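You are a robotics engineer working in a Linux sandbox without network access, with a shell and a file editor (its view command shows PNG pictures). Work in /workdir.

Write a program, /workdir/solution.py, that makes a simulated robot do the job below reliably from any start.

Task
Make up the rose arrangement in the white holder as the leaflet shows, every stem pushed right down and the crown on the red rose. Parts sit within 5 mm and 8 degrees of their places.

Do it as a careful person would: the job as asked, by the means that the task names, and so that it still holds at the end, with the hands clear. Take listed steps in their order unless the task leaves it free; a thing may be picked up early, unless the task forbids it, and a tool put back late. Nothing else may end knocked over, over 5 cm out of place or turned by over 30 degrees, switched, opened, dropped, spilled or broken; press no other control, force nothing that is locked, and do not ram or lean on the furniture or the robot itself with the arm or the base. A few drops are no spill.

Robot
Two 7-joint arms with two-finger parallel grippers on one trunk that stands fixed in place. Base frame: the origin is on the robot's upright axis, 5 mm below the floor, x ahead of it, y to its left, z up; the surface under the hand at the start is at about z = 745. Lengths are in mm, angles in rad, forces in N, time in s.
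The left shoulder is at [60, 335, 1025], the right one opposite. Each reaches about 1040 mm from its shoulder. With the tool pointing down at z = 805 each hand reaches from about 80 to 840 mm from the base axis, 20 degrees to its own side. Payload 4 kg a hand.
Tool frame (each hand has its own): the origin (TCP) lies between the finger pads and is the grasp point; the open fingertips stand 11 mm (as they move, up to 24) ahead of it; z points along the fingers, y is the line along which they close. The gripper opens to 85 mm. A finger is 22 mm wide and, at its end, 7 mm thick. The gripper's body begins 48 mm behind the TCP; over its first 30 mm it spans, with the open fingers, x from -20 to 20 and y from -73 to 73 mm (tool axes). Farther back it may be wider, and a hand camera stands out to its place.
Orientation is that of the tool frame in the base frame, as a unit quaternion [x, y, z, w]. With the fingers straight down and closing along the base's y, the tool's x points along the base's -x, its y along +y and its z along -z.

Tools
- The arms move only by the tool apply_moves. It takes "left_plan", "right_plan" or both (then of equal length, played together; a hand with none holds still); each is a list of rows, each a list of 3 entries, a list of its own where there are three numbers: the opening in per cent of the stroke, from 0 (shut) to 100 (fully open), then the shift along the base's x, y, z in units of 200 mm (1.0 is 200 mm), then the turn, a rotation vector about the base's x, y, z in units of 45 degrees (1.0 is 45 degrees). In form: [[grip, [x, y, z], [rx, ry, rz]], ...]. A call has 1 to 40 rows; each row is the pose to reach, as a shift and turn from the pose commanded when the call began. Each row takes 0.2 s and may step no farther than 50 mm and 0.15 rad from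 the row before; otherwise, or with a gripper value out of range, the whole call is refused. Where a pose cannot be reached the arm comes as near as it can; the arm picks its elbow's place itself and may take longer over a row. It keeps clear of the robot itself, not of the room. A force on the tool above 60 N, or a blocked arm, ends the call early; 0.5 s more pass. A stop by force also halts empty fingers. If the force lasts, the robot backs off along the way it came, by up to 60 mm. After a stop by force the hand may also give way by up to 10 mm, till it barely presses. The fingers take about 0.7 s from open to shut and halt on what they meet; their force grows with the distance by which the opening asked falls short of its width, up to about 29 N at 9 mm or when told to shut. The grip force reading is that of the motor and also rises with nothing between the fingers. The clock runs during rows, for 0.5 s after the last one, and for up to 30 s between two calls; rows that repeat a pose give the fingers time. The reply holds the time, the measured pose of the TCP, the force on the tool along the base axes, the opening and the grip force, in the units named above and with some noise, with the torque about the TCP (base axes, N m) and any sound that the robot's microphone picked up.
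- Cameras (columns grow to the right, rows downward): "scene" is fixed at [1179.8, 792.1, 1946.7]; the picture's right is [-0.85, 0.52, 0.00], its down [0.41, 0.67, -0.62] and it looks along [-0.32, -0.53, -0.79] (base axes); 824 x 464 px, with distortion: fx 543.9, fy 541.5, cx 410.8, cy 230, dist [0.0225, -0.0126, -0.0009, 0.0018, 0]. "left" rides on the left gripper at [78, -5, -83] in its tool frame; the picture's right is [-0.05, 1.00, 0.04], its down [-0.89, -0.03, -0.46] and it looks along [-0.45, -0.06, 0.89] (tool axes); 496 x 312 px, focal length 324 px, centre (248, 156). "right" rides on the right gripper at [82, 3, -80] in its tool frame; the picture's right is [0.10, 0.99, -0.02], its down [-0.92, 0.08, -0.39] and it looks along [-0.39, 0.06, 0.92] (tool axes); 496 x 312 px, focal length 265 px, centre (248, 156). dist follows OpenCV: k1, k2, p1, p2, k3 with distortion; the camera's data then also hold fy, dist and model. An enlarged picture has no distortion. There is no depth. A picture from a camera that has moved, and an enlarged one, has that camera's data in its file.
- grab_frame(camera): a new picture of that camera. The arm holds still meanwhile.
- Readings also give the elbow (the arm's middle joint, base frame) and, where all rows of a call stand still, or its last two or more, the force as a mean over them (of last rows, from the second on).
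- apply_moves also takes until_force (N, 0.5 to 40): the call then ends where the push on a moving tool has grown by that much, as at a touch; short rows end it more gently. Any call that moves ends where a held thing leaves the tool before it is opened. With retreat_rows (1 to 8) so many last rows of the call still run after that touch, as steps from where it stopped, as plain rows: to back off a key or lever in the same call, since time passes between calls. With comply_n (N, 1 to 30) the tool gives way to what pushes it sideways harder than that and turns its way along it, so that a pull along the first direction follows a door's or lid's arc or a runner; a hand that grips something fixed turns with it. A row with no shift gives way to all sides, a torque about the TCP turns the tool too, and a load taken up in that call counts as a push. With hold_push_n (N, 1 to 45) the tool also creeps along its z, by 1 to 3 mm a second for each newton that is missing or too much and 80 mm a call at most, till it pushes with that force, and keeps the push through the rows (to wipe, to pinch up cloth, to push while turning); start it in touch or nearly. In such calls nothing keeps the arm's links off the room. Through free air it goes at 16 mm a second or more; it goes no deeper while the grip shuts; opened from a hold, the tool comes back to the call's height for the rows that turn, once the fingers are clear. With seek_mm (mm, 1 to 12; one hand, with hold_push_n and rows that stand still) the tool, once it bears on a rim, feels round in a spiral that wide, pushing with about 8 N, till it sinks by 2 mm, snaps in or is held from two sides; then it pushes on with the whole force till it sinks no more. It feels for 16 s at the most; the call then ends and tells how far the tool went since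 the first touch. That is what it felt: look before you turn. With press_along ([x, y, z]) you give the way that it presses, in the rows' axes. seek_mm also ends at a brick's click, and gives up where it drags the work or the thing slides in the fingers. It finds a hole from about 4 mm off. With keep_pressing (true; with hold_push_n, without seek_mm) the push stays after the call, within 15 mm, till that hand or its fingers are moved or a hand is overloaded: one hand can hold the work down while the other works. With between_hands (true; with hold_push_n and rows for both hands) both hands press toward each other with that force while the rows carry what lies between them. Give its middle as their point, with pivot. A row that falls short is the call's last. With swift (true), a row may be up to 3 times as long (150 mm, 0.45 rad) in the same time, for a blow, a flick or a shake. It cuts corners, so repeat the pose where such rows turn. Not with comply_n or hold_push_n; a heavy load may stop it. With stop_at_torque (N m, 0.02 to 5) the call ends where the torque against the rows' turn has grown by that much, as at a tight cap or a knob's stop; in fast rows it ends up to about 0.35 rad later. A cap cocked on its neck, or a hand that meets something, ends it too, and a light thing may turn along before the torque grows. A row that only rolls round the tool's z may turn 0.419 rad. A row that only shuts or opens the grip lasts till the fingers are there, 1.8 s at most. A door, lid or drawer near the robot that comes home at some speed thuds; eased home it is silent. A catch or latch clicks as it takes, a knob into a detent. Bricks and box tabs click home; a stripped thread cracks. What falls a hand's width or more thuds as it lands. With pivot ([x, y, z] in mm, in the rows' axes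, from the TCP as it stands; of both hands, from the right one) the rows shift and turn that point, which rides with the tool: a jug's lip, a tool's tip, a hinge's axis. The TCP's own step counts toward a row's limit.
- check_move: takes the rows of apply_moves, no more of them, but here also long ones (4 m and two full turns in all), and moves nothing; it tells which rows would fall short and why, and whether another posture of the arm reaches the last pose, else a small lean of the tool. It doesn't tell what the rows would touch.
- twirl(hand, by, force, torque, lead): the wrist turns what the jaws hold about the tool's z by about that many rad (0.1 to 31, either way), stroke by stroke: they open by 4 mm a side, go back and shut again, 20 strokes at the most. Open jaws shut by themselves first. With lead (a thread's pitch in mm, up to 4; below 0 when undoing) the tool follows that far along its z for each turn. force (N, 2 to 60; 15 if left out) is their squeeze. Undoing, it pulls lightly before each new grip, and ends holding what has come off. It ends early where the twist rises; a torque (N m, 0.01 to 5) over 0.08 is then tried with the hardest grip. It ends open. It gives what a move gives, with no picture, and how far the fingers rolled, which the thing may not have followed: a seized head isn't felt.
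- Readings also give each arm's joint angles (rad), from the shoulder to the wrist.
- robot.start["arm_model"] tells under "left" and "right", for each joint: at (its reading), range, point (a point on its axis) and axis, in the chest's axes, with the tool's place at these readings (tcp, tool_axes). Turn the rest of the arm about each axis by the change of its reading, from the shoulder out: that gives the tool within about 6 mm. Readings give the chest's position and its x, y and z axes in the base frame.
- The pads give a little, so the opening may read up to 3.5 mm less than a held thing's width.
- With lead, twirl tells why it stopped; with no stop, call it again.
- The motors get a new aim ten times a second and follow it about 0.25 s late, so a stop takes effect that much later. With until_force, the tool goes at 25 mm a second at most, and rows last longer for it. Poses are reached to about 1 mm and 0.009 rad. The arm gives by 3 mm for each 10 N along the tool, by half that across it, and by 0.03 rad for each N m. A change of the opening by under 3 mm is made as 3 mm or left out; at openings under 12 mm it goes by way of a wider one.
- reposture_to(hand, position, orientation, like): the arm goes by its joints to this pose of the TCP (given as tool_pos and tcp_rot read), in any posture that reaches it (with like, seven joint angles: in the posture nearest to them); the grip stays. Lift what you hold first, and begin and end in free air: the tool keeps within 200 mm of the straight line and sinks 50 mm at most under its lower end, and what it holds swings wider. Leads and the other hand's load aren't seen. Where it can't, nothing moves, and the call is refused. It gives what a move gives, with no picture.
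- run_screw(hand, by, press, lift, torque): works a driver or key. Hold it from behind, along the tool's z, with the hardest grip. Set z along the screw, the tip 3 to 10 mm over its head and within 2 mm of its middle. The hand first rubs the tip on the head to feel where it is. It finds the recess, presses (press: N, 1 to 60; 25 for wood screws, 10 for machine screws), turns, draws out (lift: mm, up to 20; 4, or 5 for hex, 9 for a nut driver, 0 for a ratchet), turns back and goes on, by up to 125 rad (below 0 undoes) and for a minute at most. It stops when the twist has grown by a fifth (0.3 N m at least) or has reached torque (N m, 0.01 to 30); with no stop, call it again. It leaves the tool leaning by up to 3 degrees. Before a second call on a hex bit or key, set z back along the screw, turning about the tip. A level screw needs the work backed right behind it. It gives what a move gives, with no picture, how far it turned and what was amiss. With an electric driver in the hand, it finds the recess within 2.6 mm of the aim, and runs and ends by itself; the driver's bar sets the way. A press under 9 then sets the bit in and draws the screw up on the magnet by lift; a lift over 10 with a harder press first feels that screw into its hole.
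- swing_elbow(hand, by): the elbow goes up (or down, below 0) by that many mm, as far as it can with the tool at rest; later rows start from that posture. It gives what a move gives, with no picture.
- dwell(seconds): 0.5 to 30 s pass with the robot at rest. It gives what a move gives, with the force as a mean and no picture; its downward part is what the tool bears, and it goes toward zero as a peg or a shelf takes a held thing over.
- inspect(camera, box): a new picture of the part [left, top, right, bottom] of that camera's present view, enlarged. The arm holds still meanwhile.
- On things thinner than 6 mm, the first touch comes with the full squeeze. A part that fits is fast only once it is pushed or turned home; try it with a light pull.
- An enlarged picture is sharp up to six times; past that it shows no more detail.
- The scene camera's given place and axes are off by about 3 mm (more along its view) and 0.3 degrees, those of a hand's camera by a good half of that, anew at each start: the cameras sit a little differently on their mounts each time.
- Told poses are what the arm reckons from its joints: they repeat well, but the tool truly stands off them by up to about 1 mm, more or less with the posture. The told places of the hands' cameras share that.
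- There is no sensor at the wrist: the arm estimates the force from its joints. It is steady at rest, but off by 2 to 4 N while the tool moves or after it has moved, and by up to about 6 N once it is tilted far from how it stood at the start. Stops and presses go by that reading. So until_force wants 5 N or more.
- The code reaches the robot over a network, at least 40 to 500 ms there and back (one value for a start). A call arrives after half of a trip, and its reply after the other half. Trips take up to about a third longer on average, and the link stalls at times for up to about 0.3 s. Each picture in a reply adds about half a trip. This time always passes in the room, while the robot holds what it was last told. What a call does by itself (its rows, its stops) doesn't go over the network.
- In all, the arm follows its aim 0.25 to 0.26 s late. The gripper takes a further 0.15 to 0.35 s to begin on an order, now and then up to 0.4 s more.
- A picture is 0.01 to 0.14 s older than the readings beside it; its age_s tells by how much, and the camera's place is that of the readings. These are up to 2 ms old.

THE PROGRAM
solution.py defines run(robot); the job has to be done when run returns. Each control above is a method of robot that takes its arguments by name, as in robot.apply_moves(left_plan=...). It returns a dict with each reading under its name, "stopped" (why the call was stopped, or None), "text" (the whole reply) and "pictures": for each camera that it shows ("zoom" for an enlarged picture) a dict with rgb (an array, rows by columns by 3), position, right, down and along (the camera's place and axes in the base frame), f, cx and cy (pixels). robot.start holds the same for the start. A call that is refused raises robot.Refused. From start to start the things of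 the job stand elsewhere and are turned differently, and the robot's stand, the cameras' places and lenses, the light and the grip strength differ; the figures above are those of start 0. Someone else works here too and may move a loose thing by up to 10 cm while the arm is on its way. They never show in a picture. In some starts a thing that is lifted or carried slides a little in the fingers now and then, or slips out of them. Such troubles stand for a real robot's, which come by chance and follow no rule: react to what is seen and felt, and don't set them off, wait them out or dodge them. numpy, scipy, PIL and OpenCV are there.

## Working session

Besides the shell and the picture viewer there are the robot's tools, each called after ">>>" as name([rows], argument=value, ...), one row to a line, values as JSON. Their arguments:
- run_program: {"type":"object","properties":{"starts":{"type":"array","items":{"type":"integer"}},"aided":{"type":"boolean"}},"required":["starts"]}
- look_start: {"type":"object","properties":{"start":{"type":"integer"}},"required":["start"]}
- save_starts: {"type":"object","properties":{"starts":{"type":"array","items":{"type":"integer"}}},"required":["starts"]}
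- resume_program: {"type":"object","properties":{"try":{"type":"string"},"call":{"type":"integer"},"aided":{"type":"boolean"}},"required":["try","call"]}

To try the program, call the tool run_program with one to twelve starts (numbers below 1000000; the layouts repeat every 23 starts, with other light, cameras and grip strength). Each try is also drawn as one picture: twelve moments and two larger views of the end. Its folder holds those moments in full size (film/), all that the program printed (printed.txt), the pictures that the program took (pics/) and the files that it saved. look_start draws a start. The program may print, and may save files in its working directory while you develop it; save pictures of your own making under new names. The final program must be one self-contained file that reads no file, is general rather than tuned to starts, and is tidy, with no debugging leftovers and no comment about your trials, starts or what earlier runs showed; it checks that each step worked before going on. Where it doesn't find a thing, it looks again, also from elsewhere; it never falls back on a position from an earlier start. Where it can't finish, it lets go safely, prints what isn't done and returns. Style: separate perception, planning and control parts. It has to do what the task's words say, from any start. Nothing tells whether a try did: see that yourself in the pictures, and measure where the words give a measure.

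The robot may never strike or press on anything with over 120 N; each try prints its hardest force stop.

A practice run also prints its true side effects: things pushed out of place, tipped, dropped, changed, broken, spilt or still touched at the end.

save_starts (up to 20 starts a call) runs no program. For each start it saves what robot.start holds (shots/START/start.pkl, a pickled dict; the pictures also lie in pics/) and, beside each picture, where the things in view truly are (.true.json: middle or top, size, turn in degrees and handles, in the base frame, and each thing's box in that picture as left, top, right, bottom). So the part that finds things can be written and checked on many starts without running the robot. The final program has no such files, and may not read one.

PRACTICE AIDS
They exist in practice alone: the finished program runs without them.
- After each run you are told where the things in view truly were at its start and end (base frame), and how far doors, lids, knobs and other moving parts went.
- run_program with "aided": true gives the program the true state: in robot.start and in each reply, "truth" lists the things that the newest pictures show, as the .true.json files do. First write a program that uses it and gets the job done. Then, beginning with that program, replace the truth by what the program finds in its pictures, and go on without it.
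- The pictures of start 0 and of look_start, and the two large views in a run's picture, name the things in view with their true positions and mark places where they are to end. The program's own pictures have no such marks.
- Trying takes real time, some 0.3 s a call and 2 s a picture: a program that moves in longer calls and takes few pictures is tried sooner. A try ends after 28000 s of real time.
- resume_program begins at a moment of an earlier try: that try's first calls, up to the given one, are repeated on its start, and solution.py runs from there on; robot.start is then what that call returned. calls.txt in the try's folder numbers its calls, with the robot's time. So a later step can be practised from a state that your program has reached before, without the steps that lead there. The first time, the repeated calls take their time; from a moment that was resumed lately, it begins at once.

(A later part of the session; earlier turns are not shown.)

```bash
cd /workdir && ls && wc -l src/*.py exp/rec.py && cat mk.sh
```

```text
dev.py
e.py
exp
g.sh
lib.py
mk.sh
mkscenes.py
mont.py
pics
pics.sh
runs
scenes
shots
solution.py
src
src_bak1
src_bak2
start0
sub.py
sv.py
t.py
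t2.py
t_check.py
t_find.py
t_held.py
t_kin.py
t_moved.py
t_plan.py
tab.py
v.py
viz
   131 src/00_head.py
    67 src/04_solids.py
   113 src/10_view.py
    63 src/12_fit.py
   105 src/14_holder.py
   222 src/16_kinds.py
   231 src/18_find.py
   174 src/20_scene.py
   111 src/40_kin.py
    55 src/44_route.py
    82 src/46_viewpoints.py
   308 src/48_grasps.py
   140 src/60_arm.py
    30 src/62_cameras.py
   133 src/64_lookout.py
   192 src/66_florist.py
    74 exp/rec.py
  2231 total
#!/bin/bash
cd /workdir; if [ "$1" = final ]; then cat src/*.py > solution.py; else cat src/*.py exp/rec.py $1 > solution.py; fi; python3 -c "import solution" && wc -l solution.py
```

```bash
cd /workdir && cat src/00_head.py src/04_solids.py src/10_view.py
```

```text
import copy
from contextlib import contextmanager, suppress
from dataclasses import dataclass
from functools import cached_property, partial
from itertools import product

import cv2
import numpy as np
from scipy import ndimage
from scipy.optimize import least_squares
from scipy.spatial import ConvexHull
from scipy.spatial.transform import Rotation

HANDS = ("left", "right")
UP = np.array([0.0, 0.0, 1.0])
USUAL_TABLE = 745.0


def other(hand):
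    return HANDS[hand == HANDS[0]]


def unit(v):
    v = np.asarray(v, float)
    return v / np.maximum(np.linalg.norm(v, axis=-1, keepdims=True), 1e-12)


def norm(v):
    return np.linalg.norm(v, axis=-1)


def dot(a, b):
    return np.sum(a * b, axis=-1)


def across(v, axis):
    """The part of v that is square to a unit axis."""
    return v - dot(v, axis)[..., None] * axis


def heading(angle):
    """Level unit vector(s) at an angle from the base's x."""
    angle = np.asarray(angle, float)
    return np.stack([np.cos(angle), np.sin(angle), np.zeros_like(angle)], axis=-1)


def circle(count):
    return np.arange(count) * 2 * np.pi / count


def bearing(v):
    return np.arctan2(v[..., 1], v[..., 0])


def wrap(angle, period=2 * np.pi):
    return (angle + period / 2) % period - period / 2


def ramp(value, low, high):
    """0 at low, rising evenly to 1 at high."""
    return np.clip((value - low) / (high - low), 0, 1)


def cheapest(cost, count):
    """Indices of the lowest finite costs, the lowest first."""
    return np.argsort(cost)[:min(count, np.isfinite(cost).sum())]


def angle_between(a, b):
    return np.arccos(np.clip(dot(unit(a), unit(b)), -1, 1))


def turn(rotvec):
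    """Rotation matrices of rotation vectors, in any array shape."""
    rotvec = np.asarray(rotvec, float)
    return Rotation.from_rotvec(rotvec.reshape(-1, 3)).as_matrix().reshape(rotvec.shape + (3,))


def turn_between(start, end):
    """Rotation vector, in base axes, that takes one orientation to another."""
    return Rotation.from_matrix(end @ np.swapaxes(start, -1, -2)).as_rotvec()


def axes_from(z, x=None):
    """Right-handed axes (as columns) with this z, and an x as near as can be to the given one."""
    z = unit(z)
    if x is None:
        x = np.eye(3)[np.argmin(np.abs(z), axis=-1)]
    x = unit(across(np.asarray(x, float), z))
    z = np.broadcast_to(z, x.shape)
    return np.stack([x, np.cross(z, x), z], axis=-1)


class Pose:
    """A rigid placement, or an array of them: position p and axes r (as columns)."""

    def __init__(self, p, r):
        self.p, self.r = np.asarray(p, float), np.asarray(r, float)

    def __matmul__(self, other):
        return Pose(self.p + (self.r @ other.p[..., None])[..., 0], self.r @ other.r)

    def __getitem__(self, index):
        return Pose(self.p[index], self.r[index])

    def inverse(self):
        back = np.swapaxes(self.r, -1, -2)
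        return Pose(-(back @ self.p[..., None])[..., 0], back)

    def shifted(self, by):
        p = self.p + by
        return Pose(p, np.broadcast_to(self.r, p.shape + (3,)))

    def place(self, points):
        """Local points (n, 3) in the outer frame."""
        return np.asarray(points, float) @ np.swapaxes(self.r, -1, -2) + self.p[..., None, :]

    def point(self, *xyz):
        return self.p + self.r @ np.array(xyz, float)

    def local(self, points):
        return (points - self.p) @ self.r

    x = property(lambda self: self.r[..., 0])
    y = property(lambda self: self.r[..., 1])
    z = property(lambda self: self.r[..., 2])


def joined(poses):
    """Several arrays of poses as one."""
    return Pose(np.vstack([pose.p.reshape(-1, 3) for pose in poses]), np.vstack([pose.r.reshape(-1, 3, 3) for pose in poses]))


def segment_distance(points, a, b):
    along = np.clip(dot(points - a, b - a) / max(dot(b - a, b - a), 1e-9), 0, 1)
    return norm(points - a - along[..., None] * (b - a))


class Rod:
    def __init__(self, a, b, radius):
        self.a, self.b, self.radius = a, b, radius
        self.middle, self.extent = (a + b) / 2, norm(b - a) / 2 + radius

    def distance(self, points):
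        return segment_distance(points, self.a, self.b) - self.radius


class Box:
    def __init__(self, pose, half):
        self.pose, self.half = pose, np.asarray(half, float)
        self.middle, self.extent = pose.p, norm(self.half)

    def distance(self, points):
        over = np.abs(self.pose.local(points)) - self.half
        return norm(np.maximum(over, 0)) + np.minimum(over.max(axis=-1), 0)


class Lathe:
    """A solid of revolution whose section is a convex polygon of (radius, height), anticlockwise."""

    def __init__(self, pose, section):
        self.pose, self.section = pose, np.asarray(section, float)
        height = (self.section[:, 1].min() + self.section[:, 1].max()) / 2
        self.middle, self.extent = pose.point(0, 0, height), norm(self.section - [0, height]).max()

    def distance(self, points):
        local = self.pose.local(points)
        flat = np.stack([np.hypot(local[..., 0], local[..., 1]), local[..., 2]], axis=-1)
        nearest, inside = np.inf, True
        for a, b in zip(self.section, np.roll(self.section, -1, axis=0)):
            if a[0] or b[0]:
                nearest = np.minimum(nearest, segment_distance(flat, a, b))
                inside = inside & ((flat - a) @ [a[1] - b[1], b[0] - a[0]] > 0)
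        return np.where(inside, -nearest, nearest)


class Fence:
    """All that lies farther than a margin outside the ground plan of some points."""

    middle, extent = np.zeros(3), np.inf

    def __init__(self, points, margin):
        self.sides = ConvexHull(points[:, :2]).equations - [0, 0, margin]

    def distance(self, points):
        return -np.max(points[..., :2] @ self.sides[:, :2].T + self.sides[:, 2], axis=-1)


def clearance(poses, balls, solids, floor, cap=30.0):
    """Least gap, up to cap, from balls (x, y, z, radius) that ride on each pose to the solids and the floor."""
    points = poses.place(balls[:, :3])
    radii, squares = np.broadcast_to(balls[:, 3], points.shape[:-1]), np.einsum("...k,...k", points, points)
    gaps = np.minimum(points[..., 2] - radii - floor, cap)
    for solid in solids:
        near = squares - 2 * (points @ solid.middle) < (solid.extent + cap + balls[:, 3]) ** 2 - solid.middle @ solid.middle
        if near.any():
            gaps[near] = np.minimum(gaps[near], solid.distance(points[near]) - radii[near])
    return gaps.min(axis=-1)


# ---------------------------------------------------------------- Perception: pictures

LIGHT, GREEN, WARM, RED = range(4)


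class Mounting:
    """How a camera truly sits against what the robot tells: on its bracket, and with the arm that carries it."""

    def __init__(self):
        self.slip, self.drift = Pose(np.zeros(3), np.eye(3)), np.zeros(3)
        self.casts = {False: [], True: []}

    def correct(self, told):
        return told.shifted(self.drift) @ self.slip

    def colour_cast(self, rgb, enlarged):
        """How reddish and yellowish grey looks in a picture; never far from the camera's first pictures."""
        light, tints = log_colours(rgb[::2, ::2])
        cast, earlier = np.zeros(2), self.casts[enlarged]
        for limit in (0.3, 0.12):
            grey = (norm(tints - cast) < limit) & (light > 4) & (rgb[::2, ::2].max(axis=2) < 248)
            if grey.mean() > 0.02:
                cast = np.median(tints[grey], axis=0)
        earlier.append(cast)
        usual = np.median(earlier[:7], axis=0)
        return cast if norm(cast - usual) < 0.06 else usual


def log_colours(rgb):
    """Log brightness, and the log ratios of red to green and of green to blue."""
    logs = np.log(cv2.GaussianBlur(rgb.astype(np.float32), (0, 0), 0.7) + 12)
    return logs[..., 1], -np.diff(logs, axis=2)


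class View:
    """A picture without distortion, and where its camera stood."""

    def __init__(self, picture, mounting, enlarged=False):
        self.rgb, self.f = np.ascontiguousarray(picture["rgb"], np.uint8), picture["f"]
        self.centre = np.array([picture["cx"], picture["cy"]]) - 0.5
        if "dist" in picture:
            lens = np.array([[self.f, 0, self.centre[0]], [0, picture["fy"], self.centre[1]], [0, 0, 1]])
            plain = np.array([[self.f, 0, self.centre[0]], [0, self.f, self.centre[1]], [0, 0, 1]])
            self.rgb = cv2.undistort(self.rgb, lens, np.asarray(picture["dist"], float), None, plain)
        axes = np.column_stack([picture["right"], picture["down"], picture["along"]])
        self.told = Pose(picture["position"], Rotation.from_matrix(axes).as_matrix())
        self.size = np.array(self.rgb.shape[1::-1])
        self.mounting, self.cast = mounting, mounting.colour_cast(self.rgb, enlarged)

    @property
    def pose(self):
        return self.mounting.correct(self.told)

    def project(self, points, pose=None):
        """Pixels of points, and how many pixels a millimetre makes there."""
        local = (pose or self.pose).local(points)
        scale = self.f / np.maximum(local[..., 2], 1e-3)
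        return local[..., :2] * scale[..., None] + self.centre, scale

    def rays(self, pixels):
        flat = (np.asarray(pixels, float) - self.centre) / self.f
        return unit(np.concatenate([flat, np.ones(flat.shape[:-1] + (1,))], axis=-1)) @ self.pose.r.T

    def at_height(self, pixels, z):
        rays, eye = self.rays(pixels), self.pose.p
        return eye + rays * ((z - eye[2]) / np.minimum(rays[..., 2], -1e-3))[..., None]

    def shows(self, points, margin=0):
        pixels = self.project(points)[0]
        return np.all((pixels >= margin) & (pixels <= self.size - 1 - margin), axis=-1)

    def sample(self, points, layer=None):
        """The tones, or another layer of the picture, at points (n, ..., 3); NaN outside the picture."""
        layer = self.tones if layer is None else layer
        pixels = np.clip(self.project(points)[0], -9, 9999).astype(np.float32).reshape(len(points), -1, 2)
        values = cv2.remap(layer, pixels, None, cv2.INTER_LINEAR, borderValue=(np.nan,) * 4)
        return values.reshape(points.shape[:-1] + layer.shape[2:])

    @cached_property
    def tones(self):
        """Log brightness and how green, warm (wood, gold) and red each pixel is, with the colour cast taken out."""
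        light, tints = log_colours(self.rgb)
        reddish, yellowish = np.moveaxis(tints - self.cast, 2, 0)
        red = np.maximum(reddish - np.maximum(yellowish, 0) - 0.1, 0)
        green = np.maximum(-reddish - np.maximum(-yellowish, 0), 0)
        warm = np.maximum(reddish + yellowish, 0) * ramp(red, 0.3, 0.1)
        return np.dstack([light, green, warm, red]).astype(np.float32)

    def copy(self):
        twin = copy.copy(self)
        twin.tones = self.tones.copy()
        return twin

    def erase(self, tone, points, radius):
        """Takes a tone out round points that have been accounted for."""
        mask = np.zeros(self.tones.shape[:2], np.uint8)
        for pixel, scale in zip(*self.project(points[self.shows(points, -20)])):
            cv2.circle(mask, (round(pixel[0]), round(pixel[1])), int(radius * scale) + 1, 1, -1)
        self.tones[mask > 0, tone] = 0


def blobs(mask):
    """The pixels (column, row) of each connected part of a mask."""
    labels = ndimage.label(mask, np.ones((3, 3)))[0]
    for number, box in enumerate(ndimage.find_objects(labels), 1):
        yield (np.argwhere(labels[box] == number) + [box[0].start, box[1].start])[:, ::-1]


def disc(diameter):
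    size = max(3, int(diameter) | 1)
    return cv2.getStructuringElement(cv2.MORPH_ELLIPSE, (size, size))
```

```bash
cd /workdir && cat src/12_fit.py src/14_holder.py src/16_kinds.py
```

```text
# ---------------------------------------------------------------- Perception: fitting shapes to pictures

def soft(contrast, half):
    """A contrast squeezed to between -1 and 1; what lies outside the picture counts for nothing."""
    return np.nan_to_num(contrast / (np.abs(contrast) + half))


def climb(score, pose, shift, swing, pivot=0.0, rounds=14):
    """The pose of highest score near a given one. Shift and swing spread the search along and about the base axes."""
    random = np.random.default_rng(0)
    spread = np.diag(np.r_[np.broadcast_to(shift, 3), np.broadcast_to(swing, 3)] ** 2.0)
    mean, anchor = np.zeros(6), pose.point(0, 0, pivot)

    def moved(steps):
        axes = turn(steps[..., 3:]) @ pose.r
        return Pose(anchor + steps[..., :3] - pivot * axes[..., 2], axes)

    for _ in range(rounds):
        steps = random.multivariate_normal(np.zeros(6), spread, 120, check_valid="ignore")
        steps[0] = 0
        best = steps[np.argsort(-score(moved(mean + steps)))[:14]]
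        weights = np.log(15 / np.arange(1, 15))
        mean = mean + weights @ best / weights.sum()
        spread = 0.25 * spread + 0.6 * (best.T * weights) @ best / weights.sum()
    return moved(mean)


def support(match, views, poses):
    """How well each picture bears out each pose, (view, pose); a picture in which the thing is hidden says nothing."""
    return np.array([np.maximum(match(view, poses), 0) for view in views]).reshape(len(views), len(poses.p))


def facing(view, poses, height):
    """The poses turned about their z till their x points to the camera, and the cosine of z to the line of sight."""
    sight = unit(view.pose.p - poses.point(0, 0, height))
    return Pose(poses.p, axes_from(poses.z, sight + 1e-6)), dot(sight, poses.z)


def outline(view, poses, section, count=16):
    """Points round the outline of a convex solid of revolution as a camera sees it, and their outward normals."""
    poses, cosine = facing(view, poses, section[:, 1].mean())
    sine, angles = np.sqrt(1 - np.minimum(cosine ** 2, 1))[:, None], circle(count) + np.pi / count
    normals = np.stack(np.broadcast_arrays(-cosine[:, None] * np.cos(angles), np.sin(angles), sine * np.cos(angles)), axis=-1)
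    level = normals * [1, 1, 0]
    corner = section[np.argmax(np.stack([norm(level), normals[..., 2]], axis=-1) @ section.T, axis=-1)]
    return poses.place(corner[..., :1] * unit(level) + corner[..., 1:] * UP), normals @ np.swapaxes(poses.r, -1, -2)


def upright(places, yaws=(0.0,)):
    """Poses that stand at each of the places with each of the turns."""
    return Pose(np.repeat(places, len(yaws), axis=0), np.tile(turn(np.outer(yaws, UP)), (len(places), 1, 1)))


def thinned(points, cell):
    """One of the points in each cell of a grid."""
    return points[np.unique(np.floor(points / cell), axis=0, return_index=True)[1]]


def grid_around(middle, radius, step):
    offsets = np.mgrid[-radius:radius + 1:step, -radius:radius + 1:step, 0:1].reshape(3, -1).T
    return middle + offsets[norm(offsets) <= radius]


# ---------------------------------------------------------------- Perception: the holder and the cameras' errors

class Holder:
    """The holder, by the middle of its foam's top. All things of the set are of one scale with it."""

    HEIGHT, DISH, FOAM, DEPTH, CHAMFER = 99.4, 71.0, 75.0, 43.3, 2.5
    CENTRE, RING, OUTER = [0], [1, 2, 3, 4, 5, 6], [7, 8, 9]
    RADII = np.array([0] + [53.0] * 6 + [65.3] * 3)
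    ANGLES = np.radians([0, 0, 60, 120, 180, 240, 300, 90, 210, 330])

    def __init__(self, top):
        self.top, self.yaw, self.scale = top, 0.0, 1.0

    table = property(lambda self: self.top[2] - self.HEIGHT * self.scale)
    holes = property(lambda self: self.top + self.scale * self.RADII[:, None] * heading(self.ANGLES + self.yaw))

    def solids(self):
        foot = Pose([*self.top[:2], self.table], np.eye(3))
        sections = ([(0, 0), (76, 0), (76, 8), (0, 14)], [(0, 10), (50, 10), (68, 58), (0, 58)],
                    [(0, 56), (78, 56), (90, 69), (90, 73), (0, 73)], [(0, 70), (77, 70), (76, 99.4), (0, 99.4)])
        return [Lathe(foot, self.scale * np.array(section)) for section in sections]


def find_foam(views):
    """Places where a picture shows a green patch as large as the foam, the likeliest first."""
    found = []
    for view in views:
        for pixels in blobs(view.tones[..., GREEN] > 0.15):
            if len(pixels) > 200:
                points = view.at_height(pixels, USUAL_TABLE + Holder.HEIGHT - 8)
                width = 4 * np.sqrt(np.abs(np.linalg.eigvalsh(np.cov(points[:, :2].T))))
                if width[0] > 70 and 120 < width[1] < 215 and norm(points.mean(axis=0)[:2]) < 1100:
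                    found.append((np.abs(width - 2 * Holder.FOAM).sum(), points.mean(axis=0)))
    return [np.array([*place[:2], USUAL_TABLE + Holder.HEIGHT]) for _, place in sorted(found, key=lambda f: f[0])]


def foam_holes(view, scale):
    """Pixels of dark round spots with green all round, in a picture of so many pixels a millimetre."""
    level = cv2.GaussianBlur(view.rgb[..., 1].astype(np.float32), (0, 0), 0.6) + 1
    ground = cv2.morphologyEx(cv2.blur(level, (3, 3)), cv2.MORPH_CLOSE, np.ones(disc(14 * scale).shape))
    darkness = ramp(level / ground, 0.66, 0.48)
    spots = []
    for pixels in blobs(darkness > 0):
        weights, span = darkness[pixels[:, 1], pixels[:, 0]], np.ptp(pixels, axis=0) + 1
        if span.max() < 12 * scale + 2 and len(pixels) > 0.5 * span.prod() and weights.sum() > 14 * scale ** 2:
            middle = np.average(pixels, axis=0, weights=weights)
            ring = middle + 6.5 * scale * heading(circle(12))[:, :2]
            if np.mean(ndimage.map_coordinates(view.tones[..., GREEN], ring.T[::-1], order=0) > 0.1) > 0.8:
                spots.append(middle)
    return np.reshape(spots, (-1, 2))


class Sighting:
    """Which of the foam's holes a picture shows where, if the holder is within a reach and a swing of its known place."""

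    def __init__(self, view, holder, reach, swing, among=range(10)):
        among = np.array(among)
        spots = foam_holes(view, view.project(holder.top)[1])
        points = view.at_height(spots, holder.top[2] - holder.CHAMFER) + holder.CHAMFER * UP - holder.top
        self.view, self.pixels, self.numbers, best = view, spots[:0], among[:0], 0
        for spin in np.linspace(-swing, swing, 2 * int(swing / 0.04) + 1):
            gaps = points[:, None] - (holder.holes[among] - holder.top) @ turn(spin * UP).T
            for shift in gaps[norm(gaps) < reach]:
                misses = norm(gaps - shift)
                merit = ramp(misses.min(axis=0), 6, 2).sum() - 0.1 * abs(spin) - 0.002 * norm(shift)
                if merit > best:
                    near = misses.min(axis=1) < 5.5
                    best, self.pixels, self.numbers = merit, spots[near], among[misses.argmin(axis=1)[near]]
                    self.top, self.yaw = holder.top + shift, holder.yaw + spin

    def errors(self, holder):
        """How far each hole is seen from where the holder has it, in mm across the view."""
        pixels, scale = self.view.project(holder.holes[self.numbers] - holder.CHAMFER * UP)
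        return (pixels - self.pixels) / scale[:, None]


def calibrate(holder, sightings, mountings):
    """Fits the holder's place and size together with the errors of the cameras and the arms."""
    usual = np.array([2, 2, 2, 3, 3, 3, 0.7, 0.7, 0.7] * len(HANDS) + [3, 3, 6, 5, 5, 5, 0, 0, 0])

    def misfit(values):
        holder.top, holder.yaw, holder.scale = values[:3].copy(), values[3], values[4]
        for name, errors in zip(HANDS + ("scene",), (values[5:] * usual).reshape(-1, 3, 3)):
            mountings[name].slip, mountings[name].drift = Pose(errors[0], turn(errors[1] / 1000)), errors[2]
        parts = [values[5:]]
        for sighting in sightings:
            errors = sighting.errors(holder)
            parts += [(errors - errors.mean(axis=0)).ravel() / 0.12, errors.mean(axis=0) / 0.3]
        return np.concatenate(parts)

    start = np.r_[holder.top, holder.yaw, holder.scale, np.zeros(len(usual))]
    misfit(least_squares(misfit, start, loss="soft_l1", f_scale=3, x_scale="jac").x)


def follow_holder(holder, sightings):
    """Slides and turns the holder on the table to where its holes are seen now."""
    before = np.r_[holder.top[:2], holder.yaw]

    def misfit(values):
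        holder.top, holder.yaw = np.r_[values[:2], holder.top[2]], values[2]
        return np.concatenate([sighting.errors(holder).ravel() for sighting in sightings] + [(values - before) * [0.1, 0.1, 3]])

    misfit(least_squares(misfit, np.r_[sightings[0].top[:2], sightings[0].yaw]).x)


# ---------------------------------------------------------------- Perception: the parts of the set
# A part's pose has its origin at the stem's tip or in the middle of the foot, and its z towards the top.

STEM_RADIUS = 2.5


def stem_match(view, poses, tone, length, hidden=0.0):
    """How clearly a picture shows a stem of that tone, and how clearly it ends at the tip."""
    poses, cosine = facing(view, poses, 0)
    heights = np.linspace(4, length - 4, 7)
    probes = np.array([(0, y, h) for h in heights for y in (-4.6, -1.2, 1.2, 4.6)])
    values = view.sample(poses.place(probes))[..., tone].reshape(-1, 7, 4)
    ridge = soft(np.minimum(values[..., 1] - values[..., 0], values[..., 2] - values[..., 3]), 0.08)
    in_sight = ramp(length - np.reshape(hidden, (-1, 1)) - heights, 0, 6)
    onward = unit(across(poses.z, unit(view.pose.p - poses.p)))[:, None]
    end = view.sample(poses.point(0, 0, 2)[:, None] + np.array([[-4.0], [0]]) * onward)[..., tone]
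    return (np.sum(ridge * in_sight, axis=1) / np.maximum(in_sight.sum(axis=1), 3),
            soft(end[:, 1] - end[:, 0], 0.08) * in_sight[:, 0])


class Rose:
    tone = GREEN

    def __init__(self, colour, scale):
        self.name, self.red = colour + " rose", colour == "red"
        self.length = scale * (113.7 if self.red else 89.1)
        self.stem, self.middle, self.radius = self.length - 43.5 * scale, self.length - 23 * scale, 22.3 * scale
        self.thickness, self.bud = 2 * self.radius, 14 * scale
        self.head = scale * np.array([(0, -42), (7, -42), (19, -34), (22.3, -27), (22, -16), (10, 0), (0, 0)]) + [0, self.length]

    def solids(self, pose):
        return [Lathe(pose, self.head), Rod(pose.point(0, 0, STEM_RADIUS), pose.point(0, 0, self.stem), STEM_RADIUS)]

    def head_match(self, view, poses):
        edge, normals = outline(view, poses, self.head[2:])
        middle = poses.point(0, 0, self.middle + 4)[:, None]
        inside, outside = view.sample(edge - 2.5 * normals), view.sample(edge + 2.5 * normals)
        face = view.sample(middle + (edge - middle) * np.resize([0.3, 0.65], 16)[:, None])
        if self.red:
            return soft(inside - outside, 0.15)[..., RED].mean(axis=1) * 0.6 + soft(face[..., RED], 0.1).mean(axis=1) * 0.4
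        step = soft(np.abs(inside - outside) @ [1, 2, 1.5, 2], 0.25).mean(axis=1)
        tinted = ramp(face[..., WARM], 0.02, 0.08) * ramp(face[..., WARM], 0.55, 0.4)
        cream = tinted * ramp(face[..., GREEN] + face[..., RED], 0.15, 0.05)
        return 1.2 * step * np.nan_to_num(cream).mean(axis=1)

    def match(self, view, poses):
        turned, cosine = facing(view, poses, self.stem)
        hidden = np.maximum(0, self.radius * cosine / np.sqrt(1.0001 - cosine ** 2) - 13)
        ridge, end = stem_match(view, poses, GREEN, self.stem, hidden)
        calyx = view.sample(turned.place(10 * heading(np.linspace(-1.4, 1.4, 5)) + (self.stem + 4) * UP))
        calyx = soft(calyx[..., GREEN], 0.08).mean(axis=1) * ramp(cosine, 0.45, 0.15)
        return 0.4 * ridge + 0.15 * end + 0.1 * calyx + 0.4 * self.head_match(view, poses)


class Butterfly:
    """Its wings spread along its x."""

    name, tone, thickness = "butterfly", WARM, 2 * STEM_RADIUS
    WING = np.array([(3, 104.2), (9.8, 95.6), (15.8, 95.3), (19.2, 100), (19, 109), (14.4, 114.4), (19.1, 119.6), (23.9, 124.8),
                     (24.5, 134.2), (14.4, 132.9), (3, 124.3)])

    def __init__(self, scale):
        self.length, self.stem, self.middle, self.radius = scale * np.array([134.5, 96, 116, 24.6])
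        corners = scale * np.insert(self.WING, 1, 0, axis=1)
        edge, normals = (corners[1:] + corners[:-1]) / 2, unit(np.cross([0, 1, 0], np.diff(corners, axis=0)))
        self.edge, self.normals = (np.vstack([half, half * [-1, 1, 1]]) for half in (edge, normals))

    def solids(self, pose):
        wings = Box(Pose(pose.point(0, 0, self.middle), pose.r), [self.radius, 3, self.length - self.middle])
        return [wings, Rod(pose.point(0, 0, STEM_RADIUS), pose.point(0, 0, self.stem), STEM_RADIUS)]

    def head_match(self, view, poses):
        edge, normals, faces = poses.place(self.edge), self.normals @ np.swapaxes(poses.r, -1, -2), poses.y[:, None]
        outward = unit(np.cross(np.cross(faces, normals), view.pose.p - edge))
        outward *= np.sign(dot(outward, normals))[..., None]
        rim = edge + 1.2 * np.abs(dot(outward, faces))[..., None] * outward
        return sum(soft((view.sample(edge - width * normals) - view.sample(rim + width * outward))[..., WARM], 0.15).mean(axis=1)
                   for width in (1, 2.4)) / 2

    def match(self, view, poses):
        ridge, end = stem_match(view, poses, WARM, self.stem)
        return 0.4 * ridge + 0.05 * end + 0.6 * self.head_match(view, poses)


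class Crown:
    name, tone, stem = "crown", WARM, 0

    def __init__(self, scale):
        self.length, self.middle, self.radius = scale * np.array([20.9, 10, 18.2])
        self.section = scale * np.array([(0, 0), (15.6, 0), (18.2, 20.9), (0, 20.9)])
        self.band = scale * np.array([(0, 0), (15.6, 0), (16.5, 12), (0, 12)])
        self.pearls = scale * (16.6 * heading(circle(48)) + 19.2 * UP)

    def solids(self, pose):
        return [Lathe(pose, self.section)]

    def match(self, view, poses):
        edge, normals = outline(view, poses, self.band, 20)
        inside, outside = (view.sample(edge + side * normals)[..., WARM] for side in (-1.2, 2.5))
        turned = facing(view, poses, self.middle)[0]
        wall = view.sample(turned.place(self.band[1, 0] * heading(circle(16)) + 5 * UP))[..., WARM]
        light = view.sample(turned.place(self.pearls))
        light = np.nan_to_num(light[..., LIGHT] - light[..., WARM])
        beaded = np.abs(light @ np.exp(8j * circle(48))) / 48
        return 0.45 * soft(inside - outside, 0.2).mean(axis=1) + 0.3 * soft(wall, 0.3).mean(axis=1) + 0.4 * soft(beaded, 0.1)


class Frill:
    name, tone, stem = "frill", LIGHT, 0

    def __init__(self, scale):
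        self.length, self.middle, self.radius = scale * np.array([66.4, 63, 106])
        self.foot, self.slope = 81 * scale, np.radians(21)
        self.section = np.array([(0, 0), (self.foot + 3, 0), (self.radius + 3, self.length), (0, self.length)])

    def solids(self, pose):
        return [Lathe(pose, [*self.section[1:3], *(self.section[2:0:-1] - [6, 0])])]

    def match(self, view, poses, width=6.0):
        """Its rim is a black zigzag, between white pleats and whatever lies beyond."""
        ways = heading(circle(91))
        rim = poses.place(self.radius * ways + self.middle * UP)
        normals = unit(np.cross(np.cross(UP, ways) @ np.swapaxes(poses.r, -1, -2), rim - view.pose.p))
        light = [view.sample(rim + side * normals)[..., LIGHT] for side in (-width, -width / 6, width / 6, width)]
        return 1.3 * soft(np.minimum(light[0], light[3]) - (light[1] + light[2]) / 2, 0.25).mean(axis=1)


class Block:
    """The wooden block that the stems stand in."""

    name, middle, stem = "block", 0.0, 0
    DEPTH = 32.2
    ROSE_HOLES = [(-35.5, -85.5), (35.5, -85.5), (-71, -22.6), (0, -22.6), (71, -22.6), (-35.5, 40), (35.5, 40)]
    PICK_HOLES = [(-69, 96.5), (0, 96.5), (69, 96.5)]

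    def __init__(self, scale):
        self.half = scale * np.array([94.8, 113.8, 19])
        self.bottoms = scale * np.insert(self.ROSE_HOLES + self.PICK_HOLES, 2, 38 - self.DEPTH, axis=1)

    def solids(self, pose):
        return [Box(Pose(pose.point(0, 0, self.half[2]), pose.r), self.half)]

    def match(self, view, poses, width=3.0):
        normals = np.repeat(heading(circle(4)), 8, axis=0)
        foot = (normals + np.cross(UP, normals) * np.tile(np.linspace(-0.85, 0.85, 8), 4)[:, None]) * self.half
        foot, normals = poses.place(foot), normals @ np.swapaxes(poses.r, -1, -2)
        edge = foot + 2 * self.half[2] * UP * (dot(normals, view.pose.p - foot) < 0)[..., None]
        step = soft((view.sample(edge - width * normals) - view.sample(edge + width * normals))[..., WARM], 0.15)
        mouths = poses.place(self.bottoms * [1, 1, 0] + 2 * self.half[2] * UP)
        around = view.sample(mouths[:, :, None] + 9 * heading(circle(4)))[..., LIGHT].min(axis=2)
        return step.mean(axis=1) + 0.5 * np.maximum(soft(around - view.sample(mouths)[..., LIGHT], 0.3), 0).mean(axis=1)


class Leaflet:
    """A folded board that stands like a tent. Its pose is in the middle of the ridge, with x from the print to the back."""

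    name, middle, stem = "leaflet", 0.0, 0
    WIDTH, SPREAD = 1.575, 0.56
    PRINTS = [(0.138, 0.68, 0.085, GREEN, 1), (0.372, 0.11, 0.05, RED, 1), (0.862, 0.726, 0.02, RED, 1), (0.859, 0.218, 0.085, LIGHT, -1)]

    def __init__(self, table):
        self.table = table

    def solids(self, pose):
        height = pose.p[2] - self.table
        slants = [height * (side * self.SPREAD * pose.x - UP) for side in (-1, 1)]
        return [Box(Pose(pose.p + slant / 2, axes_from(slant, pose.y)), [self.WIDTH * height / 2 + 4, 6, norm(slant) / 2 + 4])
                for slant in slants]

    def on_face(self, right, up):
        """Points of the print, given as shares of its width and height, for a leaflet 1 mm high."""
        right, up = np.broadcast_arrays(right, up)
        return np.stack([self.SPREAD * (up - 1), self.WIDTH * (0.5 - right), up - 1], axis=-1)

    def blank(self, views, pose):
        """Takes the print's green out of the pictures: the spots of the face that most of them show as green."""
        spots = pose.place((pose.p[2] - self.table) * self.on_face(*np.mgrid[0:1:120j, 0:1:90j]))
        greens = np.array([view.sample(spots, cv2.dilate(view.tones[..., GREEN], disc(3))) for view in views])
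        printed = spots[np.sum(greens > 0.07, axis=0) > np.maximum(1, 0.45 * np.isfinite(greens).sum(axis=0))]
        for view in views:
            view.erase(GREEN, printed, 3)

    def match(self, view, poses):
        def tones(right, up):
            return view.sample(Pose(poses.p, (poses.p[:, 2, None, None] - self.table) * poses.r).place(self.on_face(right, up)))

        total, ring, run = 0, heading(circle(8)) * [1, 1.37, 0], np.linspace(0.08, 0.92, 8)
        for right, up, radius, tone, sign in self.PRINTS:
            inside, outside = (tones(right + size * ring[:, 0], up + size * ring[:, 1]) for size in (0.6 * radius, radius + 0.03))
            total = total + 0.18 * soft(sign * (inside - outside)[..., tone], 0.15).mean(axis=1)
        for inner, outer in ((0.01, -0.015), (0.99, 1.015)):
            steps = np.hstack([tones(inner, run) - tones(outer, run), tones(run, inner) - tones(run, outer)])
            total = total + 0.2 * soft(steps[..., LIGHT], 0.15).mean(axis=1)
        return total


class Thing:
    """Something that was found: its kind and pose, the pictures that show it, and how clearly the two best do."""

    def __init__(self, kind, pose, views=(), seen=(0.0,)):
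        self.kind, self.pose = kind, pose
        self.views = [view for view, merit in zip(views, seen) if merit > 0.3]
        self.best, self.second = np.sort(np.r_[0, 0, seen])[:-3:-1]
        self.clarity, self.stands = self.best + self.second, False

    middle = property(lambda self: self.pose.point(0, 0, self.kind.middle))

    def solids(self):
        return self.kind.solids(self.pose)

    def is_like(self, rival):
        return self.kind is rival.kind and norm(self.middle - rival.middle) < self.kind.radius


def solids_of(things):
    return [solid for thing in things for solid in thing.solids()]


def distance_to(solids, points):
    return np.min([solid.distance(points) for solid in solids] + [np.full(points.shape[:-1], np.inf)], axis=0)
```

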